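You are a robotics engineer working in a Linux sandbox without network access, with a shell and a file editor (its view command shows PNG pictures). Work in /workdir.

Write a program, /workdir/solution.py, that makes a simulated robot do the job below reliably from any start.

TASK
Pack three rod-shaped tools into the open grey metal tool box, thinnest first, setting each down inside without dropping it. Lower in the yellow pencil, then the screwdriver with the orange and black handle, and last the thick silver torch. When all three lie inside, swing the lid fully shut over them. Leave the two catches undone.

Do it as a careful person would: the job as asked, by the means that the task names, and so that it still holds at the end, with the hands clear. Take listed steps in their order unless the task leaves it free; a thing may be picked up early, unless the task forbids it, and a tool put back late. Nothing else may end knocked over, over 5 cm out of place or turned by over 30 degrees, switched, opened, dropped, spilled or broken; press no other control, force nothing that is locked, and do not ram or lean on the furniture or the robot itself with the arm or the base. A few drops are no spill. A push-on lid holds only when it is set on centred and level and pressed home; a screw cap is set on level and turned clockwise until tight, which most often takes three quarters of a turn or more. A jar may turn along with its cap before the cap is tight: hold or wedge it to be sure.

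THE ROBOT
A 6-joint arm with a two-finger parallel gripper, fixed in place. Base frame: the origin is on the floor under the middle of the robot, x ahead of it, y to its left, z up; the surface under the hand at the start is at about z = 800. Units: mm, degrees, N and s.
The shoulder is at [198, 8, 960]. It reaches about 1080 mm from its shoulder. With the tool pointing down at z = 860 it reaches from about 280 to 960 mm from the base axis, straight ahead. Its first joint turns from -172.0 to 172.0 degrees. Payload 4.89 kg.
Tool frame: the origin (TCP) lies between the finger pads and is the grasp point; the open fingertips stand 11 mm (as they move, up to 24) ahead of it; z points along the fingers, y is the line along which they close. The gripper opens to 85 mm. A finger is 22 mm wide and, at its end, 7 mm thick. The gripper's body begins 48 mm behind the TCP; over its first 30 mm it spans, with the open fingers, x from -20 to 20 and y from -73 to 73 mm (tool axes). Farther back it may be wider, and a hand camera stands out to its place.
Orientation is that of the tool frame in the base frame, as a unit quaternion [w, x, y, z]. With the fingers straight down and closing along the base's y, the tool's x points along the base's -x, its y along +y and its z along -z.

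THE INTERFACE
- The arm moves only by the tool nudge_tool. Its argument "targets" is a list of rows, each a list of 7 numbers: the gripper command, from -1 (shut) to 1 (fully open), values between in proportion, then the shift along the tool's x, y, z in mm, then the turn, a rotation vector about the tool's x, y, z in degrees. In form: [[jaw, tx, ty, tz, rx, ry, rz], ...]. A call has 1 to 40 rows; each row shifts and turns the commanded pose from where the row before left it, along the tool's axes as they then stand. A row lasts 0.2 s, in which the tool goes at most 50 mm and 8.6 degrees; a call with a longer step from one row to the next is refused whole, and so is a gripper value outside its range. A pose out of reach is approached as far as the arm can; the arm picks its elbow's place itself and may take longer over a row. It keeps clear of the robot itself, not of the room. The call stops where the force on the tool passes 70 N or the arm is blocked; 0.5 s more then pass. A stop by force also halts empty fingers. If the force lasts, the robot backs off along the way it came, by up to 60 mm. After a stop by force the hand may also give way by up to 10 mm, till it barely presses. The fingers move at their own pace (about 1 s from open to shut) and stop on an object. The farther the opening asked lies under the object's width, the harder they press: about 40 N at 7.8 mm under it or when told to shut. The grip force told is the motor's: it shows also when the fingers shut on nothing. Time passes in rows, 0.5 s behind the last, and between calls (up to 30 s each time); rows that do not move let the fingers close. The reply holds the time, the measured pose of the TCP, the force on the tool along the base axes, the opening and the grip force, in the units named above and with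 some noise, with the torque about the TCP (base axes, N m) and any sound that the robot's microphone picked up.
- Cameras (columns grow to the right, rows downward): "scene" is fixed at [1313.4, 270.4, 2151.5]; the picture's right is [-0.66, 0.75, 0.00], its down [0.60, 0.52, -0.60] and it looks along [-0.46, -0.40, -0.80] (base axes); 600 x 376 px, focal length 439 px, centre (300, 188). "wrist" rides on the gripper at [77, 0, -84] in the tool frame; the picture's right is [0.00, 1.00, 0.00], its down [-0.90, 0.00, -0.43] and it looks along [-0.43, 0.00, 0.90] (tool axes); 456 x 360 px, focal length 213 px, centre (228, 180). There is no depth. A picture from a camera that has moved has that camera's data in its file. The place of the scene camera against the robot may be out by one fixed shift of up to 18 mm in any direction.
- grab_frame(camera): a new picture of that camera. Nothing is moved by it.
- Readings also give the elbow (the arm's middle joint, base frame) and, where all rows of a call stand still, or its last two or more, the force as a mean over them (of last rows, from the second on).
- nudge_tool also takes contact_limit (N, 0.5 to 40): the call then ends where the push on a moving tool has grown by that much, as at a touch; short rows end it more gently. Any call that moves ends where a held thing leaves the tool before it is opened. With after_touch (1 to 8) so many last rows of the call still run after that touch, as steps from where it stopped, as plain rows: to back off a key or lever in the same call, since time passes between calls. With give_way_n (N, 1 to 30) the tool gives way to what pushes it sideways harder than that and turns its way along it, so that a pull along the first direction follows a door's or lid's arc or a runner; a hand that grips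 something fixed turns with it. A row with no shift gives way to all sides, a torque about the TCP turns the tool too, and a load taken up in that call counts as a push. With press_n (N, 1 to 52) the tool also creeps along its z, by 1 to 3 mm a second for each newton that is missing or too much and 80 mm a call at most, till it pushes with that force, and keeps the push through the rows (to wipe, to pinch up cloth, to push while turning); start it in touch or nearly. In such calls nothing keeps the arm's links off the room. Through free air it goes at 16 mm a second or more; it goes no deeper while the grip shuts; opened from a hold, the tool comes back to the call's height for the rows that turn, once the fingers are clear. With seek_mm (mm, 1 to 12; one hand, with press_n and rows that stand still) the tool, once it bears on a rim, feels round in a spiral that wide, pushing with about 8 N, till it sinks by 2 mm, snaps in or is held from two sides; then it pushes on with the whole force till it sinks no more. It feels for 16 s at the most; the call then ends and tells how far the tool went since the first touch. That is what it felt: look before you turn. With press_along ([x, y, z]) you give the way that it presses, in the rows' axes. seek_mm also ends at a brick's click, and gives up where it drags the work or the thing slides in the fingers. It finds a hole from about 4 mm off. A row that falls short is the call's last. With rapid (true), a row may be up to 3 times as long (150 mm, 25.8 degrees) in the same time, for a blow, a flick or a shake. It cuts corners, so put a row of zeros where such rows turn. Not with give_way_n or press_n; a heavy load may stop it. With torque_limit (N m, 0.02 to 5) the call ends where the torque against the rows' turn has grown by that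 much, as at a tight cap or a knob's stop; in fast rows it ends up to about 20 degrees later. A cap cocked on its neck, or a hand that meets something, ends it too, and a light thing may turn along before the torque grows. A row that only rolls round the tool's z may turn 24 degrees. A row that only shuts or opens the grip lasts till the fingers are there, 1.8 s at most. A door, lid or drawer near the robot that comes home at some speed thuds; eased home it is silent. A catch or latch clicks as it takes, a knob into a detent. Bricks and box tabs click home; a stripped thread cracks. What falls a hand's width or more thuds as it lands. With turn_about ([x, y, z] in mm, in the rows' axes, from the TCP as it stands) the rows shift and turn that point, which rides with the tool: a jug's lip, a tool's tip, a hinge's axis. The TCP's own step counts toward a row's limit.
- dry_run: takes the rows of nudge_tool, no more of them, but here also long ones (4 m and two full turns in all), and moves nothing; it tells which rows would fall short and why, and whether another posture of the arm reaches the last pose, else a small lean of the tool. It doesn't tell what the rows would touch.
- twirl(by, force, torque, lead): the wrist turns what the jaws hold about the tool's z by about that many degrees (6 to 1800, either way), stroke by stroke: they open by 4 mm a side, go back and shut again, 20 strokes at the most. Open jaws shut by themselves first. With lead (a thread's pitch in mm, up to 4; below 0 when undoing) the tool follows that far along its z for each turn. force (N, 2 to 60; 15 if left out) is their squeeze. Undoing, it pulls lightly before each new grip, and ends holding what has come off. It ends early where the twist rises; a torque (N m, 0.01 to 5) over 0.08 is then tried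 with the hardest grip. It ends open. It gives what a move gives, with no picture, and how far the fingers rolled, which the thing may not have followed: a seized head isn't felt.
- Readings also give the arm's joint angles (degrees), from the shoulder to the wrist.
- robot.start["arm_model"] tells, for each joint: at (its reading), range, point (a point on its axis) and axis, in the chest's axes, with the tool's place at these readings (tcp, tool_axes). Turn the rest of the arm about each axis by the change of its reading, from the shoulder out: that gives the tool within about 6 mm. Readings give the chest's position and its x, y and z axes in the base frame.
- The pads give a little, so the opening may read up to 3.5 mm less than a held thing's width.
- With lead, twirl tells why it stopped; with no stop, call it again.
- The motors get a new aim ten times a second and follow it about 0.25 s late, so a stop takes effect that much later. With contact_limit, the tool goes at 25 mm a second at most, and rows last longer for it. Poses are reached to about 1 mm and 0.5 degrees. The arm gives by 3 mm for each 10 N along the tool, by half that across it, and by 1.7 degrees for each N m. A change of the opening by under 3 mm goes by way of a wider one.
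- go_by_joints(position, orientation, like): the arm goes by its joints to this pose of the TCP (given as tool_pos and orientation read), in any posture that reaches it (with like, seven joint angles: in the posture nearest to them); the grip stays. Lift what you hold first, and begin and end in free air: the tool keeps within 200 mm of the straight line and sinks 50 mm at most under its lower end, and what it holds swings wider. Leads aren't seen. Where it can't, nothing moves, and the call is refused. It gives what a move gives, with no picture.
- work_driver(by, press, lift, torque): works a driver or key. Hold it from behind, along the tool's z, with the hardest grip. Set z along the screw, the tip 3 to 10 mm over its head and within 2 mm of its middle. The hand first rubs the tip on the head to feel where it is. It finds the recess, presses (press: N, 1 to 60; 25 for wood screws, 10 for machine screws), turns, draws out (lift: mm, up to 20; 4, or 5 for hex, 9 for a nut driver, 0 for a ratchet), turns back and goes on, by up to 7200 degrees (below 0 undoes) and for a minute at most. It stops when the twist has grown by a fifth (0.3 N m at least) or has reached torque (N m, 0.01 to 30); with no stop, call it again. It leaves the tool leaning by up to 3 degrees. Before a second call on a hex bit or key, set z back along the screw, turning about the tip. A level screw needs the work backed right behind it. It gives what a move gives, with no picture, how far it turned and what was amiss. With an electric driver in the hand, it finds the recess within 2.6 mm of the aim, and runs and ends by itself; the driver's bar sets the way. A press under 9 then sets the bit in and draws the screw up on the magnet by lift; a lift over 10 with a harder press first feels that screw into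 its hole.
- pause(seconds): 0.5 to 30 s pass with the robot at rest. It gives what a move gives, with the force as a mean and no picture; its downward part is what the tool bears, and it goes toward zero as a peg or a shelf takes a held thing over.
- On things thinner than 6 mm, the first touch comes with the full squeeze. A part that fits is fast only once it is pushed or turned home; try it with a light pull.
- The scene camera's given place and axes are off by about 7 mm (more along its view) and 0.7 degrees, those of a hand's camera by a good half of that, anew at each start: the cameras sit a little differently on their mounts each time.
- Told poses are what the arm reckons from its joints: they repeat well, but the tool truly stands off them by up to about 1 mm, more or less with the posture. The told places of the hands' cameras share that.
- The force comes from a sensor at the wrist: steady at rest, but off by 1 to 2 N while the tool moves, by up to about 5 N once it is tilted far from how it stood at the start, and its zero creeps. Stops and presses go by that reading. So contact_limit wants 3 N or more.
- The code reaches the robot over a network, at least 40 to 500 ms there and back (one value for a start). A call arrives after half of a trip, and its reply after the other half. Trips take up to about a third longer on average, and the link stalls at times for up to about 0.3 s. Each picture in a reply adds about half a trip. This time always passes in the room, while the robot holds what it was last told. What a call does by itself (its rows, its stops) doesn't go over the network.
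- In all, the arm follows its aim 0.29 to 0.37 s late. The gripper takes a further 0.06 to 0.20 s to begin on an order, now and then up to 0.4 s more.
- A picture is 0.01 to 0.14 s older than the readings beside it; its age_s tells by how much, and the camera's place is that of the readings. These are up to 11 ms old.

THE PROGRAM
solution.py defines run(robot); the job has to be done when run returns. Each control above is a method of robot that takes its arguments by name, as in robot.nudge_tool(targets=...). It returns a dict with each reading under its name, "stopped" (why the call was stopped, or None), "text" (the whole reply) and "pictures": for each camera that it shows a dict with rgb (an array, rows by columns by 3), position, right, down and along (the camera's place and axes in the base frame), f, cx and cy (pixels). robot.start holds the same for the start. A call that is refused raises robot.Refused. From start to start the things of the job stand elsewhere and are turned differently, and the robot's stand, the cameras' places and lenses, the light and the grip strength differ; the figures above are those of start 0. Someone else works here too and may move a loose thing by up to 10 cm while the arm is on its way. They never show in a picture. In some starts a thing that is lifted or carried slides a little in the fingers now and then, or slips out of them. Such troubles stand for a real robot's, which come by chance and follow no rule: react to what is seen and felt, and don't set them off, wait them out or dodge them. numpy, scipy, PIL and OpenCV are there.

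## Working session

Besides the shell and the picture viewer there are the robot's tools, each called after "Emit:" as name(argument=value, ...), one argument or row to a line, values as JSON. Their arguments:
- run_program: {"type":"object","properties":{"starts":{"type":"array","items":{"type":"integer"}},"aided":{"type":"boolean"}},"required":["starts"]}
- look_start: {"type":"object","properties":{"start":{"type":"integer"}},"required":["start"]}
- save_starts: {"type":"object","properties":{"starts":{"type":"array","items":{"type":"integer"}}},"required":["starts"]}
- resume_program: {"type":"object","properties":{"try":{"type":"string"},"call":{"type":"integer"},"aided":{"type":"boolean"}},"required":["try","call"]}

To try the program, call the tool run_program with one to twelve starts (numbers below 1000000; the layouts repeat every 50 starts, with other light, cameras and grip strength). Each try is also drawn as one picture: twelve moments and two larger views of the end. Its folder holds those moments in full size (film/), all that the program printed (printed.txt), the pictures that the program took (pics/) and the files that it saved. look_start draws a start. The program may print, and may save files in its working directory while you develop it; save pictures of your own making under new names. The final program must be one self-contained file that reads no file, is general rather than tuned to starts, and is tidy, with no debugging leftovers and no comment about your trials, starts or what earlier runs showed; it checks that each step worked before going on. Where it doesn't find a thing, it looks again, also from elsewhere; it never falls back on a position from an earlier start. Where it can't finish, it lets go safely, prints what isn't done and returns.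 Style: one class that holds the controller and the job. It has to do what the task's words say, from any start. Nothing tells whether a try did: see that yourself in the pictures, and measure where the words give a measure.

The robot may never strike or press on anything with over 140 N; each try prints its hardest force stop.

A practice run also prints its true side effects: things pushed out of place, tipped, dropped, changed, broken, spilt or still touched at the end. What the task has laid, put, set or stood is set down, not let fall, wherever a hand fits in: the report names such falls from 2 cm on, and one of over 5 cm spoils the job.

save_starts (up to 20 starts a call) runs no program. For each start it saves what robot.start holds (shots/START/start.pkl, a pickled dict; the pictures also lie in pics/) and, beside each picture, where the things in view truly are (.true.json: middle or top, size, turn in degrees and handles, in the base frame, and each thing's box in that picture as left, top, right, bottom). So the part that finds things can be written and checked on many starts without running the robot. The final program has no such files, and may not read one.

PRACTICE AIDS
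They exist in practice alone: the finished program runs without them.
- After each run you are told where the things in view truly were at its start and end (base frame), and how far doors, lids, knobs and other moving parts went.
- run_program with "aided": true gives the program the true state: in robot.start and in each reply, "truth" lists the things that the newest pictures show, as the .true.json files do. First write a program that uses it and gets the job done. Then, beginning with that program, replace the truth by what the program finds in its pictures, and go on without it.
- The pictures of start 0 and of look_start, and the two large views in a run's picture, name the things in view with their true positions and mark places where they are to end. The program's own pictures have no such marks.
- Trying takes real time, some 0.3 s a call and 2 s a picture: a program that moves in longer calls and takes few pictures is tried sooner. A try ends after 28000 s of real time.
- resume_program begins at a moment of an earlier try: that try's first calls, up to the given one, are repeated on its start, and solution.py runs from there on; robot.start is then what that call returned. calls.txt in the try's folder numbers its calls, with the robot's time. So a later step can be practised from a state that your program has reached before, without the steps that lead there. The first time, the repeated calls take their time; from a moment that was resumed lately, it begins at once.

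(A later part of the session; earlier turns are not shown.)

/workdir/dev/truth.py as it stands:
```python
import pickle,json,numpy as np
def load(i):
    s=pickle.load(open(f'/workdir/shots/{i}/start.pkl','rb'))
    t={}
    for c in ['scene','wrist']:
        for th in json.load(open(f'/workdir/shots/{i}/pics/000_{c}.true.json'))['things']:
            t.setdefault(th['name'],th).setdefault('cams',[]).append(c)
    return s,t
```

```bash
cd /workdir; ls; ls dev src runs | head -80; wc -l src/*.py dev/*.py; cat src/a_head.py
```

```text
dev
pics
runs
shots
solution.py
src
start0
dev:
ba.py
base.py
exp1.py
exp2.py
exp3.py
explore.py
mont.py
o1.py
o2.py
o3.py
plan_test.py
scene_0.png
scene_18.png
scene_27.png
scene_36.png
scene_9.png
tri.py
truth.py
v.png
wrist_0.png
wrist_12.png
wrist_24.png
wrist_36.png

runs:
004_start6
005_start6
006_start10
007_start34
008_start6

src:
a_head.py
b_model.py
c_plan.py
  108 src/a_head.py
  147 src/b_model.py
  220 src/c_plan.py
   31 dev/ba.py
   67 dev/base.py
   18 dev/exp1.py
   31 dev/exp2.py
   23 dev/exp3.py
   33 dev/explore.py
   25 dev/mont.py
   15 dev/o1.py
   19 dev/o2.py
   22 dev/o3.py
   32 dev/plan_test.py
   32 dev/tri.py
    8 dev/truth.py
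  831 total
"""Pack a pencil, a screwdriver and a torch into a tool box and swing its lid shut.

Lengths are in mm, angles in degrees, poses are 4 x 4 matrices in the base frame.
The box's frame lies on the bench under its middle, x towards the hinge and y along it.
The lid's frame lies on the hinge, x towards the lid's free edge and z out of its top.
A rod's frame lies in the middle of its axis, x towards its point or lens.
"""
import itertools
from types import SimpleNamespace

import cv2
import numpy as np
from scipy import ndimage
from scipy.optimize import least_squares
from scipy.sparse.csgraph import dijkstra
from scipy.spatial.transform import Rotation

X, Y, Z = np.eye(3)
BENCH = 800.0
CARRY_HEIGHT = BENCH + 260      # above whatever else stands on the bench

# The arm
SHOULDER = np.array([60.0, 0.0, 960.0])
UPPER_ARM, FOREARM, ELBOW_OFFSET, WRIST_OFFSET, WRIST, HAND = 425, 392, 7, 127, 100, 242
JOINT_MIN = np.array([-140, -45, 9, -60, 14, -171])
JOINT_MAX = np.array([115, 105, 160, 267, 166, 171])
JOINT_LEVER = np.array([14, 12, 9, 5, 5, 2])    # about how far a degree moves the hand
FULL_GAP = 85.0
CAMERA_IN_HAND = np.array([[0, -0.9026, -0.4305, 77], [1, 0, 0, 0],
                           [0, -0.4305, 0.9026, -84], [0, 0, 0, 1]])
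MAST = [((-120, -195, 0), (-70, -145, 1500)), ((-125, -260, 1490), (-30, -80, 1585))]

# The box
BOX_X, BOX_Y, BOX_Z, WALL, FLOOR = 100.0, 200.0, 130.0, 2.0, 3.0
HINGE_X, LID_OPEN, LID_REACH, LID_DEPTH = 101.5, 105.0, 201.0, 40.0
LIP_REACH, LIP_Y, LIP_THICK = 214.0, 141.0, 5.0
BAR_REACH, BAR_HEIGHT, BAR_Y = 101.5, 68.0, 66.0

# The rods. shape: (x, radius) along the axis. holds: (x, width, cost) of places to grip.
RODS = {
    "pencil": SimpleNamespace(
        height=4.0, shape=[(-86, 4), (86, 4)], most_roll=8, tip_height=0.8,
        holds=[(0, 8, 0), (-30, 8, 4), (30, 8, 4), (-58, 8, 10), (58, 8, 10)]),
    "screwdriver": SimpleNamespace(
        height=15.5, shape=[(-102, 15), (-45, 16), (0, 13), (8, 4), (102, 4)],
        most_roll=32, tip_height=3.0, holds=[(-52, 31, 0), (-70, 31, 6)]),
    "torch": SimpleNamespace(
        height=19.0, shape=[(-84, 14), (22, 14), (43, 21), (84, 21)],
        most_roll=32, tip_height=4.0, holds=[(-20, 27, 0), (-38, 27, 10)]),
}


def unit(v):
    return v / np.linalg.norm(v, axis=-1, keepdims=True)


def dot(a, b):
    return np.sum(a * b, axis=-1)


def shift(x=0.0, y=0.0, z=0.0):
    """Translations; the arguments may be arrays."""
    offset = np.stack(np.broadcast_arrays(x, y, z), axis=-1)
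    pose = np.tile(np.eye(4), offset.shape[:-1] + (1, 1))
    pose[..., :3, 3] = offset
    return pose


def turn(axis, degrees):
    """Rotations about an axis through the origin; the angle may be an array."""
    angles = np.radians(degrees)[..., None, None]
    cross = np.zeros((4, 4))
    cross[:3, :3] = np.cross(np.eye(3), axis)
    return np.eye(4) + np.sin(angles) * cross + (1 - np.cos(angles)) * (cross @ cross)


def apply(pose, points):
    """Points (..., n, 3) carried by poses (..., 4, 4)."""
    return points @ np.swapaxes(pose[..., :3, :3], -1, -2) + pose[..., None, :3, 3]


def between(start, end, count):
    """Poses on the straight way from start to end, the start left out."""
    parts = np.arange(1, count + 1)[:, None] / count
    swing = Rotation.from_matrix(start[:3, :3].T @ end[:3, :3]).as_rotvec()
    poses = shift(*(start[:3, 3] + parts * (end[:3, 3] - start[:3, 3])).T)
    poses[:, :3, :3] = start[:3, :3] @ Rotation.from_rotvec(parts * swing).as_matrix()
    return poses


def apart(a, b):
    """Distance and angle between two poses."""
    cosine = (np.trace(a[:3, :3].T @ b[:3, :3]) - 1) / 2
    return np.linalg.norm(a[:3, 3] - b[:3, 3]), np.degrees(np.arccos(np.clip(cosine, -1, 1)))


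def grid(*choices):
    """Every combination of the choices, as one array per choice."""
    return np.array(list(itertools.product(*choices)), float).T


def over(value, limit):
    return np.maximum(value - limit, 0)


class ToolPacker:
    """The controller and the job."""
```

```bash
cd /workdir; cat src/b_model.py
```

```text
    # ------------------------------------------------------------------ arm model

    @staticmethod
    def forward(joints):
        """Tool poses for joint angles (n, 6), and balls (n, m, 4) that cover the arm's links."""
        q1, q2, q3, q4, q5, q6 = np.radians(joints).T[..., None]
        ahead, left = np.cos(q1) * X + np.sin(q1) * Y, np.cos(q1) * Y - np.sin(q1) * X
        elbow = SHOULDER + ELBOW_OFFSET * left + UPPER_ARM * (np.sin(q2) * ahead + np.cos(q2) * Z)
        wrist1 = elbow + FOREARM * (np.sin(q2 + q3) * ahead + np.cos(q2 + q3) * Z)
        wrist2 = wrist1 + WRIST_OFFSET * left
        link = np.cos(q2 + q3 - q4) * ahead - np.sin(q2 + q3 - q4) * Z
        wrist3 = wrist2 + WRIST * link
        z = np.cos(q5) * left - np.sin(q5) * np.cross(link, left)
        x = np.sin(q6) * np.cross(link, z) - np.cos(q6) * link
        poses = shift(*(wrist3 + HAND * z).T)
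        poses[:, :3, :3] = np.stack([x, np.cross(z, x), z], axis=-1)
        thin = elbow + 0.3 * (wrist1 - elbow)
        links = [(SHOULDER + 138 * left, elbow + 131 * left, 62, 6), (elbow, thin, 58, 3),
                 (thin, wrist1, 42, 11), (wrist1 - 18 * left, wrist2, 43, 5),
                 (wrist2 - 18 * link, wrist3, 43, 5), (wrist3 - 18 * z, wrist3 + 25 * z, 43, 2)]
        balls = [np.c_[a + part * (b - a), np.full(len(a), radius)]
                 for a, b, radius, count in links for part in np.linspace(0, 1, count)]
        return poses, np.stack(balls, axis=1)

    @staticmethod
    def inverse(poses):
        """Joint angles (..., 6) with the elbow up; NaN for a pose that is out of reach."""
        x, z = poses[..., :3, 0], poses[..., :3, 2]
        wrist3 = poses[..., :3, 3] - HAND * z - SHOULDER
        with np.errstate(invalid="ignore", divide="ignore"):
            q1 = np.arctan2(wrist3[..., 1], wrist3[..., 0]) - np.arcsin(
                (ELBOW_OFFSET + WRIST_OFFSET) / np.hypot(wrist3[..., 0], wrist3[..., 1]))
            cos1, sin1 = np.cos(q1)[..., None], np.sin(q1)[..., None]
            ahead, left = cos1 * X + sin1 * Y, cos1 * Y - sin1 * X
            link = unit(np.cross(z, left))
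            wrist1 = wrist3 - WRIST * link
            out, up = dot(wrist1, ahead), wrist1[..., 2]
            q3 = np.arccos((out ** 2 + up ** 2 - UPPER_ARM ** 2 - FOREARM ** 2) / (2 * UPPER_ARM * FOREARM))
            q2 = np.arctan2(out, up) - np.arctan2(FOREARM * np.sin(q3), UPPER_ARM + FOREARM * np.cos(q3))
            q4 = q2 + q3 - np.arctan2(-link[..., 2], dot(link, ahead))
            q6 = np.arctan2(dot(x, np.cross(link, z)), -dot(x, link))
            joints = np.degrees(np.stack([q1, q2, q3, q4, np.arccos(dot(z, left)), q6], axis=-1))
            joints[..., 3] = (joints[..., 3] + 76) % 360 - 76
            joints[~np.all((joints > JOINT_MIN) & (joints < JOINT_MAX), axis=-1)] = np.nan
        return joints

    @staticmethod
    def strain(joints):
        """A cost for postures that are stretched, folded or near a joint's end."""
        cost = (over(28, joints[..., 2]) + over(joints[..., 2], 145) + over(abs(joints[..., 4] - 90), 55)
                + over(abs(joints[..., 5]), 155))
        return np.where(np.isnan(cost), np.inf, cost)

    @staticmethod
    def fingertip(gap):
        """How far the fingertips stand ahead of the TCP; they swing on links."""
        return np.sqrt(57.0 ** 2 - (gap / 2 - 5) ** 2) - 32.5

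    def hand(self, gap, fingers=True):
        """Balls (x, y, z, radius) in the tool's frame that cover the hand."""
        y, tip = gap / 2, self.fingertip(gap)
        knuckle = np.array([0, min(57 + 0.15 * gap, 63), -62 - 0.31 * gap, 9])
        joint = np.array([0, y + 26, tip - 49, 11])
        side = [knuckle, joint, (knuckle + joint) / 2, (0, 12, -68, 19), (0, 24, -86, 19)]
        if fingers:
            side += [(x, y + 4, tip - 4, 4) for x in (-7, 0, 7)]
            side += [(x, y + 7, tip - back, 7.5) for x in (-4, 4) for back in (15, 25, 35)]
            side += [(x, y + 7, tip - 45, 10) for x in (-9, 9)]
        middle = [(0, 0, z, 43) for z in (-125, -155, -188)]
        middle += [(-43, 0, -90, 21), (-43, 0, -108, 21), (81, 0, -100, 23), (52, 0, -116, 12)]
        return np.vstack([side, np.array(side) * (1, -1, 1, 1), middle])

    @staticmethod
    def rod_balls(name, pose):
        """Balls that cover a rod at a pose."""
        xs, radii = np.array(RODS[name].shape, float).T
        along = np.linspace(xs[0] + radii[0] / 2, xs[-1] - radii[-1] / 2, 16)
        return np.c_[apply(pose, np.outer(along, X)), np.interp(along, xs, radii)]

    def lid_pose(self, angle):
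        return self.box @ shift(HINGE_X, 0, BOX_Z) @ turn(Y, angle) @ turn(Z, 180)

    def box_blocks(self):
        """The box's walls and catches as blocks: (pose, lower corner, upper corner)."""
        x, y, z = BOX_X, BOX_Y, BOX_Z
        corners = [((-x, -y, 0), (WALL - x, y, z)), ((x - WALL, -y, 0), (x + 3, y, z + 3)),
                   ((-x, -y, 0), (x, WALL - y, z)), ((-x, y - WALL, 0), (x, y, z)),
                   ((-x - 68, -126, 72), (-x, -92, 112)), ((-x - 68, 92, 72), (-x, 126, 112))]
        return [(self.box, *pair) for pair in corners]

    def lid_blocks(self, angle):
        corners = [((0, -BOX_Y, 0), (LID_REACH, BOX_Y, LID_DEPTH)),
                   ((0, -LIP_Y, 0), (LIP_REACH, LIP_Y, LIP_THICK)),
                   ((BAR_REACH - 6, -BAR_Y, 0), (BAR_REACH + 6, BAR_Y, BAR_HEIGHT + 5))]
        return [(self.lid_pose(angle), *pair) for pair in corners]

    def rod_blocks(self, rods=None, but=None):
        blocks = []
        for name, pose in (rods or self.rods).items():
            if name != but:
                blocks += [(pose, (x0, -max(r0, r1), -max(r0, r1)), (x1, max(r0, r1), max(r0, r1)))
                           for (x0, r0), (x1, r1) in itertools.pairwise(RODS[name].shape)]
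        return blocks

    def obstacles(self, lid=True):
        blocks = [(np.eye(4), *pair) for pair in MAST]
        if self.box is not None:
            blocks += self.box_blocks() + (self.lid_blocks(self.lid_angle) if lid else [])
        return blocks

    @staticmethod
    def distance(balls, blocks):
        """The least distance from balls (..., m, 4) to the blocks; below 0 where they overlap."""
        least = np.full(balls.shape[:-2], 1000.0)
        for pose, low, high in blocks:
            local = apply(np.linalg.inv(pose), balls[..., :3])
            outside = np.maximum(np.maximum(low - local, local - high), 0)
            least = np.minimum(least, np.min(np.sqrt(dot(outside, outside)) - balls[..., 3], axis=-1))
        return least

    @staticmethod
    def carried(poses, balls):
        """Balls of the tool's frame at the given tool poses."""
        centres = apply(poses, balls[:, :3])
        return np.concatenate([centres, np.broadcast_to(balls[:, 3:], centres.shape[:-1] + (1,))], axis=-1)

    def clearance(self, joints, body, blocks):
        """The room that the arm and the balls of body have in postures (n, 6); -1 if unreachable."""
        room = np.full(len(joints), -1.0)
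        valid = ~np.isnan(joints[:, 0])
        if valid.any():
            poses, links = self.forward(joints[valid])
            body = self.carried(poses, body)
            bulky = np.concatenate([links, body[:, body[0, :, 3] > 21.5]], axis=1)
            stand = [(np.eye(4), SHOULDER - (75, 75, 900), SHOULDER + 75)]
            room[valid] = np.min([self.distance(np.concatenate([links, body], axis=1), blocks),
                                  self.distance(body, stand),
                                  np.min(bulky[..., 2] - bulky[..., 3], axis=1) - BENCH], axis=0)
        return room

    def passage(self, poses, body, blocks):
        """The room along a string of tool poses; -1 if the arm cannot follow it smoothly."""
        joints = self.inverse(poses)
        if not np.all(abs(np.diff(joints, axis=0)) < 40):
            return -1.0
        return self.clearance(joints, body, blocks).min()
```

```bash
cd /workdir; cat src/c_plan.py; cat dev/plan_test.py
```

```text
    # ------------------------------------------------------------------ planning

    def route(self, start, goal, body):
        """Postures that lead from start to goal through free air, or None (a lazy road map)."""
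        blocks = self.obstacles()
        ends = np.array([start, goal])
        end_poses = self.forward(ends)[0]
        end_room = self.clearance(ends, body, blocks)

        def is_free(joints):
            places = self.forward(joints)[0][:, None, :3, 3]
            offsets = places - end_poses[:, :3, 3]
            ramp = end_poses[:, 2, 3] - 10 + 0.8 * over(np.hypot(offsets[..., 0], offsets[..., 1]), 70)
            needed = np.min(end_room - 4 + 0.06 * np.linalg.norm(offsets, axis=-1), axis=1)
            return ((places[:, 0, 2] > np.minimum(ramp.min(axis=1), CARRY_HEIGHT)) &
                    (self.clearance(joints, body, blocks) > np.minimum(needed, 28)))

        def leg_is_free(a, b):
            return is_free(np.linspace(a, b, 2 + int(np.linalg.norm((a - b) * JOINT_LEVER) / 20))).all()

        if leg_is_free(start, goal):
            return [goal]
        random = np.random.default_rng(0)
        for spread, count in ((70, 60), (150, 150), (250, 300)):
            nodes = [ends]
            for pose, end, other in zip(end_poses, ends, ends[::-1]):
                offsets = random.normal(0, spread, (count, 3))
                offsets[:, 2] = abs(offsets[:, 2]) + over(CARRY_HEIGHT, pose[2, 3]) * random.uniform(0, 1.4, count)
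                joints = self.inverse(shift(*offsets.T) @ pose)
                joints[:, 5] = end[5]
                joints[:, 3:] += (other - end)[3:] * over(random.uniform(-1, 1, (count, 1)), 0)
                joints = joints[~np.isnan(joints[:, 0])]
                nodes.append(joints[is_free(joints)] if len(joints) else joints)
            nodes = np.vstack(nodes)
            lengths = np.linalg.norm((nodes[:, None] - nodes) * JOINT_LEVER, axis=-1) + 30
            lengths += 0.0005 * lengths ** 2
            checked = set()
            for _ in range(500):
                total, before = dijkstra(lengths, indices=1, return_predecessors=True)
                if np.isinf(total[0]):
                    break
                way = [0]
                while way[-1] != 1:
                    way.append(before[way[-1]])
                for a, b in set(itertools.pairwise(way)) - checked:
                    if not leg_is_free(nodes[a], nodes[b]):
                        lengths[a, b] = lengths[b, a] = np.inf
                        break
                    checked.add((a, b))
                else:
                    return list(nodes[way[1:]])
        return None

    def way_out(self, pose, body, blocks, lengths):
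        """The best pose to draw back to along a straight line, and the room on that line."""
        inward = unit((SHOULDER - pose[:3, 3]) * (1, 1, 0))
        back = -pose[:3, 2]
        best, best_score, best_room = None, -np.inf, -1.0
        headings = [back, Z, back + Z, back + 0.4 * inward, Z + 0.3 * inward]
        headings += [back + 0.4 * side * self.box[:3, axis] for side in (1, -1) for axis in (0, 1)]
        for rank, heading in enumerate(unit(np.array(headings))):
            for length in lengths if heading[2] > 0.3 else []:
                end = shift(*(length * heading)) @ pose
                room = self.passage(np.vstack([[pose], between(pose, end, 10)]), body, blocks)
                score = min(room, 20) - 0.3 * rank + 0.03 * length - 0.1 * self.strain(self.inverse(end))
                if score > best_score:
                    best, best_score, best_room = end, score, room
            if best_room > 20:
                break
        return best, best_room

    def pinch(self, name, along, width, roll, pitch, flip):
        """Tool poses in a rod's frame that pinch it as deeply as the ground under it allows."""
        facing = turn(X, 180 + roll) @ turn(Z, 180 * flip) @ turn(Y, pitch)
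        roll, pitch = np.radians(abs(roll)), np.radians(abs(pitch))
        depth = (RODS[name].height - RODS[name].tip_height - (width / 2 + 8) * np.sin(roll)) / np.cos(roll)
        beyond = (depth - 11 * np.sin(pitch)) / np.cos(pitch)
        return shift(along) @ facing @ shift(0, 0, beyond - self.fingertip(width))

    def grasps(self, name):
        """Ways to pick a rod up from where it lies, cheapest first."""
        spec, rod = RODS[name], self.rods[name]
        rolls = [r for r in range(-32, 33, 8) if abs(r) <= spec.most_roll]
        hold, roll, pitch, flip = grid(range(len(spec.holds)), rolls, range(-60, 61, 10), (0, 1))
        along, width, cost = np.array(spec.holds, float)[hold.astype(int)].T
        poses = rod @ self.pinch(name, along, width, roll, pitch, flip)
        joints = self.inverse(poses)
        gap = width[0] + 24
        blocks = self.obstacles() + self.rod_blocks(but=name)
        room = self.clearance(joints, self.hand(gap), blocks)
        cost = (cost + abs(roll) * (0.3 + 8 / spec.most_roll) + 0.35 * abs(pitch) + over(abs(pitch), 30)
                + self.strain(joints) + 1.5 * over(25, room) + 0.01 * abs(joints[:, 5]))
        for i in np.argsort(np.where(room > 4, cost, np.inf))[:np.sum(room > 4)]:
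            yield SimpleNamespace(pose=poses[i], in_hand=np.linalg.inv(poses[i]) @ rod, width=width[i], gap=gap,
                                  kind=(hold[i], pitch[i], flip[i]), cost=cost[i], room=room[i], blocks=blocks,
                                  info=(along[i], roll[i], pitch[i], flip[i], round(room[i]), round(cost[i])))

    def placings(self, name, in_hand, width):
        """Ways to lay the held rod on the floor of the box, cheapest first."""
        x, y, yaw, end, roll = grid(range(-48, 49, 12), range(-100, 101, 20), (-12, 0, 12), (90, 270),
                                    range(-30, 31, 10))
        level = -np.degrees(np.arctan(in_hand[1, 2] / in_hand[1, 1]))
        rods = self.box @ shift(x, y, FLOOR + RODS[name].height) @ turn(Z, yaw + end)
        poses = rods @ turn(X, level + roll) @ np.linalg.inv(in_hand)
        joints = self.inverse(poses)
        hand, rod = self.hand(width + 16), self.rod_balls(name, in_hand)
        body, blocks = np.vstack([hand, rod]), self.obstacles()
        joints[self.distance(self.carried(poses, body[::3]), blocks) < 4] = np.nan
        room = self.clearance(joints, body, blocks)
        fits = np.flatnonzero(room > 4)
        balls = self.carried(poses[fits], body)
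        taken = self.rod_blocks(but=name) + [b for n, slot in self.slots.items() if n != name for b in slot]
        spare = self.distance(balls, taken)
        sunk = over(BENCH + FLOOR, np.min(balls[:, :len(hand), 2] - hand[:, 3], axis=1))
        cost = (self.strain(joints) + 0.15 * abs(yaw) + 0.2 * abs(roll) + 1.5 * over(22, room)
                + 0.05 * (100 - abs(y)) + 0.2 * (48 - abs(x)))[fits]
        cost += 1.5 * over(10, spare) + 20 * (spare < 0) + 1.5 * sunk
        for k in np.argsort(cost)[:20]:
            i = fits[k]
            rise = BOX_Z + 70 - (poses[i][2, 3] - BENCH - self.fingertip(width))
            hover, way_room = self.way_out(poses[i], body, blocks, (rise,))
            if way_room > min(room[i] - 3, 12):
                yield SimpleNamespace(pose=poses[i], hover=hover, rod=rods[i], cost=cost[k],
                                      info=(x[i], y[i], yaw[i], roll[i], round(room[i]), round(spare[k]), round(sunk[k]), round(cost[k])))

    def reserve_slots(self):
        """Keep room in the box for each rod and the fingers on it, the thickest choosing first."""
        self.slots = {}
        for name in reversed(RODS):
            along, width, _ = RODS[name].holds[0]
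            best, best_cost = None, np.inf
            for pitch, flip in itertools.product((0, 20, -20, 35, -35), (0, 1)):
                if 0.4 * abs(pitch) < best_cost:
                    in_hand = np.linalg.inv(self.pinch(name, *np.array([along, width, 0, pitch, flip], float)))
                    placing = next(self.placings(name, in_hand, width), None)
                    if placing and placing.cost + 0.4 * abs(pitch) < best_cost:
                        best, best_cost = placing, placing.cost + 0.4 * abs(pitch)
            if best:
                reach = width / 2 + 16
                self.slots[name] = self.rod_blocks({name: best.rod}) + [
                    (best.rod, (along - 11, -reach, -10), (along + 11, reach, 0))]

    def plan_pick(self, name, start):
        """The grasp that is cheapest together with the placing it allows, and the route to it."""
        placing_costs, options = {}, []
        for grasp in self.grasps(name):
            if len(options) >= 4 and grasp.cost + 5 > sorted(option.cost for option in options)[0]:
                break
            body = np.vstack([self.hand(grasp.gap), self.rod_balls(name, grasp.in_hand)])
            grasp.hover, way_room = self.way_out(grasp.pose, body, grasp.blocks, (130, 90))
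            if way_room > min(grasp.room - 3, 12):
                if grasp.kind not in placing_costs:
                    placing = next(self.placings(name, grasp.in_hand, grasp.width), None)
                    placing_costs[grasp.kind] = placing.cost if placing else np.inf
                grasp.cost += placing_costs[grasp.kind] + over(20, way_room) - over(20, grasp.room)
                if np.isfinite(grasp.cost):
                    options.append(grasp)
        for grasp in sorted(options, key=lambda option: option.cost)[:4]:
            grasp.route = self.route(start, self.inverse(grasp.hover), self.hand(grasp.gap))
            if grasp.route:
                return grasp
        return None

    def swing_poses(self, angles, by_bar, along, first_lean, last_lean, slant, flip):
        """Tool poses (options, angles) that take the lid along, and the gap for each option.

        The fingers either pinch the bar of the handle or straddle the lid's free edge loosely,
        drawing out at the end until only the lip rests on the lower finger. The lean is the
        angle about the hinge line between the lid's plane and the hand.
        """
        along, first_lean, last_lean, slant, flip = (v[:, None] for v in (along, first_lean, last_lean, slant, flip))
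        lean = last_lean + (first_lean - last_lean) * angles / LID_OPEN
        sin, cos = np.sin(np.radians(lean)), np.cos(np.radians(lean))
        if by_bar:
            anchor, depth, aside, gap = shift(BAR_REACH, along, BAR_HEIGHT), 12.0, 0.0, np.full(along.shape, 9.0)
        else:
            lip = LIP_REACH - LID_REACH
            deep = np.maximum(lip * cos - LID_DEPTH * sin + 13, 17)
            depth = (lip - 4) / cos + (deep - (lip - 4) / cos) * np.interp(angles, (10, 30), (0, 1))
            low = np.minimum(lip * sin, 0)
            high = np.maximum(lip * sin + LID_DEPTH * cos, (LID_DEPTH + depth * sin) / cos * (sin > 0))
            gap = np.maximum(np.max(high - low, axis=1) + 6, (high - low)[:, 0] + 20)[:, None]
            gap = np.where(gap <= FULL_GAP, gap, np.nan)
            pushing = np.interp(angles, (55, 72, 98, LID_OPEN), (0, 1, 1, 0.5))
            anchor = shift(LIP_REACH, along, 0)
            aside = (1 - pushing) * (low + gap / 2) + pushing * (high - gap / 2)
        lead = self.fingertip(gap) * np.cos(np.radians(slant)) + 11 * abs(np.sin(np.radians(slant)))
        hand = turn(Y, -90) @ turn(Z, 180 * flip - 90) @ turn(Y, slant)
        return self.lid_pose(angles) @ anchor @ turn(Y, -lean) @ shift(lead - depth, 0, aside) @ hand, gap[:, 0]

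    def lid_swings(self):
        """Ways to swing the lid shut, cheapest first."""
        angles = np.array([LID_OPEN, 96, 85, 72, 58, 44, 30, 18, 9, 0])
        slants, found = range(-60, 61, 15), []
        for by_bar in (False, True):
            if by_bar:
                options = grid((-30, 0, 30), (40, 50, 60, 75, 90), (50, 60, 75, 90, 105, 120), slants, (0, 1))
            else:
                options = grid((-110, -55, 0, 55, 110), (-55, -45, -30, -15, 0, 20), (15, 25, 35, 45), slants, (0, 1))
            along, first_lean, last_lean, slant, _ = options
            poses, gaps = self.swing_poses(angles, by_bar, *options)
            joints = self.inverse(poses)
            smooth = np.all(abs(np.diff(joints, axis=1)) < 45, axis=(1, 2))
            cost = 0.25 * abs(slant) + 0.02 * abs(along) + self.strain(joints).max(axis=1)
            if by_bar:
                cost += 10 + 0.2 * abs(last_lean - first_lean) + 0.5 * over(55, np.minimum(first_lean, last_lean))
            else:
                cost += 0.4 * over(-first_lean, 30) + 0.4 * over(last_lean, 30)
            for gap in np.unique(np.round(gaps[smooth] / 10)):
                group = np.flatnonzero(smooth & (np.round(gaps / 10) == gap))
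                hand = self.hand(min(10 * gap + (20 if by_bar else 0), FULL_GAP), fingers=False)
                room = np.min([self.clearance(joints[group, k], hand, self.obstacles(lid=False) + self.lid_blocks(angle))
                               for k, angle in enumerate(angles)], axis=0)
                links = self.forward(joints[group].reshape(-1, 6))[1][:, 10:]
                lowest = np.min((links[..., 2] - links[..., 3]).reshape(len(group), -1), axis=1)
                total = cost[group] + 1.5 * over(20, room) + 0.3 * over(CARRY_HEIGHT - 20, lowest)
                found += [SimpleNamespace(by_bar=by_bar, option=options[:, i, None], gap=gaps[i], cost=c, room=r, lowest=l)
                          for i, c, r, l in zip(group, total, room, lowest) if r > 3]
        return sorted(found, key=lambda swing: swing.cost)

import sys,time; sys.path.insert(0,'/workdir/dev')
from truth import load
exec(''.join(open(f'/workdir/src/{n}.py').read() for n in ['a_head','b_model','c_plan']))
def world(i):
    s,t=load(i); P=ToolPacker(); L=t['tool box lid']; ax=np.array(L['axis']); c=t['tool box']['centre']
    yaw=np.degrees(np.arctan2(ax[1],ax[0]))-90
    P.box=shift(c[0],c[1],800)@turn(Z,yaw); P.lid_angle=105; P.rods={}
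    for n,m in [('pencil','pencil'),('screwdriver','cross screwdriver'),('torch','torch')]:
        P.rods[n]=shift(*t[m]['centre'][:2],800+RODS[n].height)@turn(Z,t[m]['yaw'])
    return s,t,P
def one(i):
    s,t,P=world(i); q=np.delete(s['joint angles'],2); out=f'{i:2d}'; t0=time.time()
    f=lambda z:','.join(str(int(v)) for v in z)
    P.reserve_slots()
    for n in RODS:
        g=P.plan_pick(n,q); done=False
        if g:
            for p in itertools.islice(P.placings(n,g.in_hand,g.width),3):
                r2=P.route(g.route[-1],P.inverse(p.hover),np.vstack([P.hand(g.width),P.rod_balls(n,g.in_hand)]))
                if r2: done=True; break
                out+=' (r2)'
        if done: P.rods[n]=p.rod; q=r2[-1]; out+=f' | {f(g.info)} > {f(p.info)}'
        else: out+=' | FAIL'
        P.slots.pop(n,None)
    sw=P.lid_swings()
    for m in (False,True):
        w=next((w for w in sw if w.by_bar==m),None)
        out+=' || '+(f'{f(w.option[:,0])} r{w.room:.0f} z{w.lowest:.0f} c{w.cost:.0f}' if w else '-')
    return out+f' {time.time()-t0:.0f}s'
if __name__=='__main__':
    from multiprocessing import Pool
    for o in Pool(2).imap(one,map(int,sys.argv[1:]) if len(sys.argv)>1 else range(50)): print(o,flush=True)
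```

```bash
cd /workdir; cat dev/base.py dev/exp3.py dev/truth.py dev/mont.py dev/ba.py; cat shots/6/pics/000_scene.true.json; ls shots/6/pics; cat shots/6/pics/000_wrist.json
```

```text
import numpy as np, pickle, time
from scipy.spatial.transform import Rotation as Rot
UP=np.array([0,0,1.])
def unit(v): v=np.asarray(v,float); return v/np.linalg.norm(v,axis=-1,keepdims=True)
def frame(z,xhint):
    z=unit(z); x=unit(xhint-np.dot(xhint,z)*z); return np.column_stack([x,np.cross(z,x),z])
B=np.array([60,0,960.])
def fk(q):
    q1,q2,q3,q4,q5,q6=np.radians(q)
    er=np.array([np.cos(q1),np.sin(q1),0]); el=np.array([-np.sin(q1),np.cos(q1),0])
    E=B+7*el+425*(np.sin(q2)*er+np.cos(q2)*UP)
    W1=E+392*(np.sin(q2+q3)*er+np.cos(q2+q3)*UP)
    a=q2+q3-q4; d=np.cos(a)*er-np.sin(a)*UP; n=np.sin(a)*er+np.cos(a)*UP
    tz=-n*np.sin(q5)+el*np.cos(q5); tx=-np.cos(q6)*d+np.sin(q6)*np.cross(d,tz)
    return W1+127*el+100*d+242*tz, np.column_stack([tx,np.cross(tz,tx),tz])
def ik(p,R,s=1):
    tz=R[:,2];tx=R[:,0];W=p-242*tz-B
    rho=np.hypot(*W[:2])
    if rho<135: return None
    q1=np.arctan2(W[1],W[0])-np.arcsin(134/rho)
    er=np.array([np.cos(q1),np.sin(q1),0]); el=np.array([-np.sin(q1),np.cos(q1),0])
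    q5=s*np.arccos(tz@el); n=-(tz-el*np.cos(q5))/np.sin(q5); a=np.arctan2(n@er,n[2])
    d=np.cos(a)*er-np.sin(a)*UP; W1=W-100*d; r,h=W1@er,W1[2]
    c=(r*r+h*h-425**2-392**2)/(2*425*392)
    if abs(c)>1: return None
    q3=np.arccos(c); q2=np.arctan2(r,h)-np.arctan2(392*np.sin(q3),425+392*c)
    q4=(q2+q3-a+np.radians(76))%(2*np.pi)-np.radians(76)
    return np.degrees([q1,q2,q3,q4,q5,np.arctan2(tx@np.cross(d,tz),-tx@d)])
class Arm:
    def __init__(s,robot):
        s.r=robot; s.jaw=1.; s.take(robot.start); s.p,s.R=s.mp.copy(),s.mR.copy(); s.log=[]
        s.truth={t['name']:t for t in robot.start.get('truth',[])} if not isinstance(robot.start.get('truth'),dict) else robot.start['truth']
    def take(s,o):
        s.o=o
        if 'tool_pos' in o:
            s.mp=np.array(o['tool_pos']); w,x,y,z=o['orientation']; s.mR=Rot.from_quat([x,y,z,w]).as_matrix(); s.q=np.delete(o['joint angles'],2)
    def follow(s,poses,jaw=None,**kw):
        if jaw is not None: s.jaw=jaw
        rows=[];p,R=s.p,s.R
        for P,Q in poses:
            rows.append([s.jaw,*(R.T@(P-p)),*np.degrees(Rot.from_matrix(R.T@Q).as_rotvec())]); p,R=P,Q
        rows=[[float(v) for v in r] for r in rows]
        for k in range(0,len(rows),40):
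            o=s.r.nudge_tool(targets=rows[k:k+40],**kw); s.take(o)
            if o['stopped']:
                print('STOP',o['stopped']); s.p,s.R=s.mp.copy(),s.mR.copy(); return o
        s.p,s.R=p,R
        return o
    def line(s,P,Q=None,step=45,**kw):
        Q=s.R if Q is None else Q
        rv=Rot.from_matrix(s.R.T@Q).as_rotvec()
        n=int(max(1,np.ceil(np.linalg.norm(P-s.p)/step),np.ceil(np.degrees(np.linalg.norm(rv))/8)))
        return s.follow([(s.p+(P-s.p)*k/n,s.R@Rot.from_rotvec(rv*k/n).as_matrix()) for k in range(1,n+1)],**kw)
    def joint(s,P,Q,**kw):
        q0=ik(s.p,s.R);q1=ik(P,Q)
        n=1
        while True:
            ps=[fk(q0+(q1-q0)*k/n) for k in range(n+1)]
            if all(np.linalg.norm(a[0]-b[0])<47 and np.degrees(Rot.from_matrix(a[1].T@b[1]).magnitude())<8.3 for a,b in zip(ps,ps[1:])): break
            n+=1
        return s.follow(ps[1:],**kw)
def campose(campos,target,uphint):
    """tool pose with wrist camera at campos looking at target; picture up near uphint"""
    al=unit(target-campos); dn=unit(-uphint+np.dot(uphint,al)*al); rt=np.cross(dn,al)
    C=np.column_stack([rt,dn,al]); T=np.array([[0,1,0],[-.9026,0,-.4305],[-.4305,0,.9026]]).T
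    R=C@T.T; R=Rot.from_matrix(R).as_matrix()
    return campos-R@np.array([77,0,-84.]),R
def run(robot):
    a=Arm(robot)
    T=a.truth; S=robot.start['pictures']['scene']; pics={}
    def snap(n,c):
        robot.pause(seconds=0.5); o=robot.grab_frame(camera=c); pics[n]=(o['pictures'][c],a.mp,a.mR,o['truth'])
    P=S['position']+S['along']*430+S['down']*70
    for k,(x,jaw) in enumerate([]):
        Q=frame(S['down'],x); print(ik(P,Q)); a.joint(P,Q,jaw=jaw); robot.pause(seconds=1.5); snap(f'hand{k}','scene')
    for n in ['pencil','torch','cross screwdriver']:
        t=T[n]; c=np.array(t['centre'],float); y=np.radians(t['yaw']); u=np.array([np.cos(y),np.sin(y),0]); v=np.cross(UP,u)
        if v@c>0: v=-v
        if ik(*campose(c+UP*210+v*20,c-v*40,v+UP)) is None: continue
        P,Q=campose(c+UP*210+v*20,c-v*40,v+UP)
        print(n,ik(P,Q)); H=P.copy(); H[2]=1200
        a.joint(H,Q,jaw=1); a.line(P,Q); snap(n,'wrist'); a.line(H,Q)
    b=T['tool box']; c=np.array(b['centre'],float); c[2]=800
    y=np.radians(b['yaw']); X=np.array([np.cos(y),np.sin(y),0]); Y=np.cross(UP,X)
    W=lambda x,y,z: c+x*X+y*Y+z*UP
    for k,(cp,tg,u) in enumerate([((260,-280,400),(200,0,210),X),((260,0,480),(200,0,210),X),((330,-100,380),(180,0,210),X-Y*2)]):
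        P,Q=campose(W(*cp),W(*tg),unit(u+UP*0.5)); q=ik(P,Q); print(q)
        if q is None or abs(q[5])>172 or q[2]<10: continue
        a.line(a.p+UP*100); a.joint(P+UP*100,Q); a.line(P,Q); snap(f'handle{k}','wrist')
    pickle.dump(pics,open('pics.pkl','wb'))
import pickle,json,numpy as np
def load(i):
    s=pickle.load(open(f'/workdir/shots/{i}/start.pkl','rb'))
    t={}
    for c in ['scene','wrist']:
        for th in json.load(open(f'/workdir/shots/{i}/pics/000_{c}.true.json'))['things']:
            t.setdefault(th['name'],th).setdefault('cams',[]).append(c)
    return s,t
import pickle,json,numpy as np,cv2,sys
def mont(ims,cols,out):
    h=max(i.shape[0] for i in ims);w=max(i.shape[1] for i in ims)
    rows=(len(ims)+cols-1)//cols
    M=np.zeros((rows*h,cols*w,3),np.uint8)
    for k,i in enumerate(ims):
        M[k//cols*h:k//cols*h+i.shape[0],k%cols*w:k%cols*w+i.shape[1]]=i
    cv2.imwrite(out,M[:,:,::-1])
if __name__=='__main__':
  for b in range(0,40,9):
    ims=[]
    for i in range(b,min(b+9,40)):
        s=pickle.load(open(f'shots/{i}/start.pkl','rb'))
        im=s['pictures']['scene']['rgb'].copy()
        cv2.putText(im,str(i),(5,25),0,0.9,(255,255,0),2)
        ims.append(im)
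    mont(ims,3,f'dev/scene_{b}.png')
  for b in range(0,40,12):
    ims=[]
    for i in range(b,min(b+12,40)):
        s=pickle.load(open(f'shots/{i}/start.pkl','rb'))
        im=s['pictures']['wrist']['rgb'].copy()
        cv2.putText(im,str(i),(5,25),0,0.9,(255,255,0),2)
        ims.append(im)
    mont(ims,4,f'dev/wrist_{b}.png')
import pickle,numpy as np
from scipy.optimize import least_squares
from scipy.spatial.transform import Rotation as Rot
P=pickle.load(open('runs/004_start6/pics.pkl','rb'))
print([p['age_s'] for p in P])
c=np.array([630,-52,800.]);y=np.radians(-66.7);R=np.array([[np.cos(y),np.sin(y),0],[-np.sin(y),np.cos(y),0],[0,0,1]])
obs={'rim FL':[(210,181),(845,111),(629,680)],'rim FR':[(471,183),(1208,112),(1559,987)],'rim BL':[(214,310),(891,254),(1521,89),(440,618)],'rim BR':[(469,310),(1160,255),(1903,89),(1560,841)],
'lid rim L':[(1488,279),(314,695),(1213,825),(1968,798)],'lid rim R':[(1931,281),(1434,794),(930,887)],'lid top L':[(273,671),(1195,792),(1963,750)],'lid top R':[(908,874),(1444,746)],
'lip L tip':[(1551,298),(295,763),(1135,840)],'lip R tip':[(1866,299),(946,889),(1506,786)],'catch L':[(273,145),(921,37)],'catch R':[(409,145),(1131,37)],'floor BR':[(444,297),(1137,211),(373,791)],'floor FR':[(444,196),(459,826)],'knob':[(616,219),(1362,205),(389,915)],'stamp':[(267,590),(1798,692)],'disc':[(880,600),(1674,692)]}
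def cam(k,m):
    p=P[k];C=np.column_stack([p['right'],p['down'],p['along']])
    return R@(p['position']+C@m[:3]-c),R@C@Rot.from_rotvec(np.radians(m[3:6])).as_matrix()
def solve(m):
    out={};res=[]
    for n,pts in obs.items():
        A=0;b=0;rs=[]
        for X,Y in pts:
            k=int(Y//540)*3+int(X//684);u=(X%684+.5)/1.5;v=(Y%540+.5)/1.5
            o,C=cam(k,m);xy=np.array([u-228,v-180])/(212.8*(1+m[6]));xy=xy*(1+m[7]*(xy@xy));d=C@np.array([*xy,1]);d/=np.linalg.norm(d)
            M=np.eye(3)-np.outer(d,d);A=A+M;b=b+M@o;rs.append((o,d))
        x=np.linalg.solve(A,b);out[n]=x
        for o,d in rs: res+=list(np.cross(x-o,d)/np.linalg.norm(x-o)*213)
    return out,np.array(res)
for free in [6,7,8]:
    f=lambda z:np.r_[z,np.zeros(8-free)]
    r=least_squares(lambda z:solve(f(z))[1],np.zeros(free),loss='soft_l1')
    out,res=solve(f(r.x));print(r.x.round(3),res.std())
    if free!=7:
      for n,x in out.items():
        a=np.radians(105); e=np.array([-np.cos(a),0,np.sin(a)]); n_=np.array([np.sin(a),0,np.cos(a)]); q=x-[101.5,0,130]
        print(n,x.round(1),'lid',np.round([q@e,q@n_],1))
{"time_s": 0.0, "things": [{"name": "pencil", "centre": [452.0, 296.0, 804.0], "size": [172.0, 8.0, 8.0], "yaw": -32.0, "tilt": 0, "foot_top_z": [800.0, 808.0], "box": [290, 223, 326, 238]}, {"name": "tool box", "centre": [630.0, -52.0, 866.0], "size": [209.0, 400.0, 133.0], "yaw": -67.0, "tilt": 0, "foot_top_z": [800.0, 933.0], "box": [216, 136, 309, 205]}, {"name": "cross screwdriver", "centre": [423.0, -375.0, 815.0], "size": [204.0, 34.0, 31.0], "yaw": 49.0, "tilt": 0, "foot_top_z": [800.0, 831.0], "handles": [[386.0, -417.0, 815.0]], "box": [295, 127, 311, 142]}, {"name": "torch", "centre": [378.0, 677.0, 822.0], "size": [167.0, 44.0, 44.0], "yaw": -119.0, "tilt": 0, "foot_top_z":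 [800.0, 844.0], "handles": [[389.0, 698.0, 818.0]], "box": [331, 292, 356, 345]}, {"name": "tool box lid", "centre": [694.0, -198.0, 1025.0], "handles": [[694.0, -198.0, 1135.0]], "moves": "turns", "axis": [0.92, 0.4, 0.0], "pivot": [670.0, -145.0, 930.0], "now": 105.0, "shut_open": [0.0, 105.0], "box": [201, 96, 290, 159]}]}000_scene.json
000_scene.png
000_scene.true.json
000_wrist.json
000_wrist.png
000_wrist.true.json
{"position": [292.0, 118.9, 1437.1], "right": [0.0014, 1.0, -0.0005], "down": [0.9032, -0.001, 0.4292], "along": [0.4292, -0.001, -0.9032], "f": 212.8, "cx": 228.0, "cy": 180.0, "age_s": 0.087}
```

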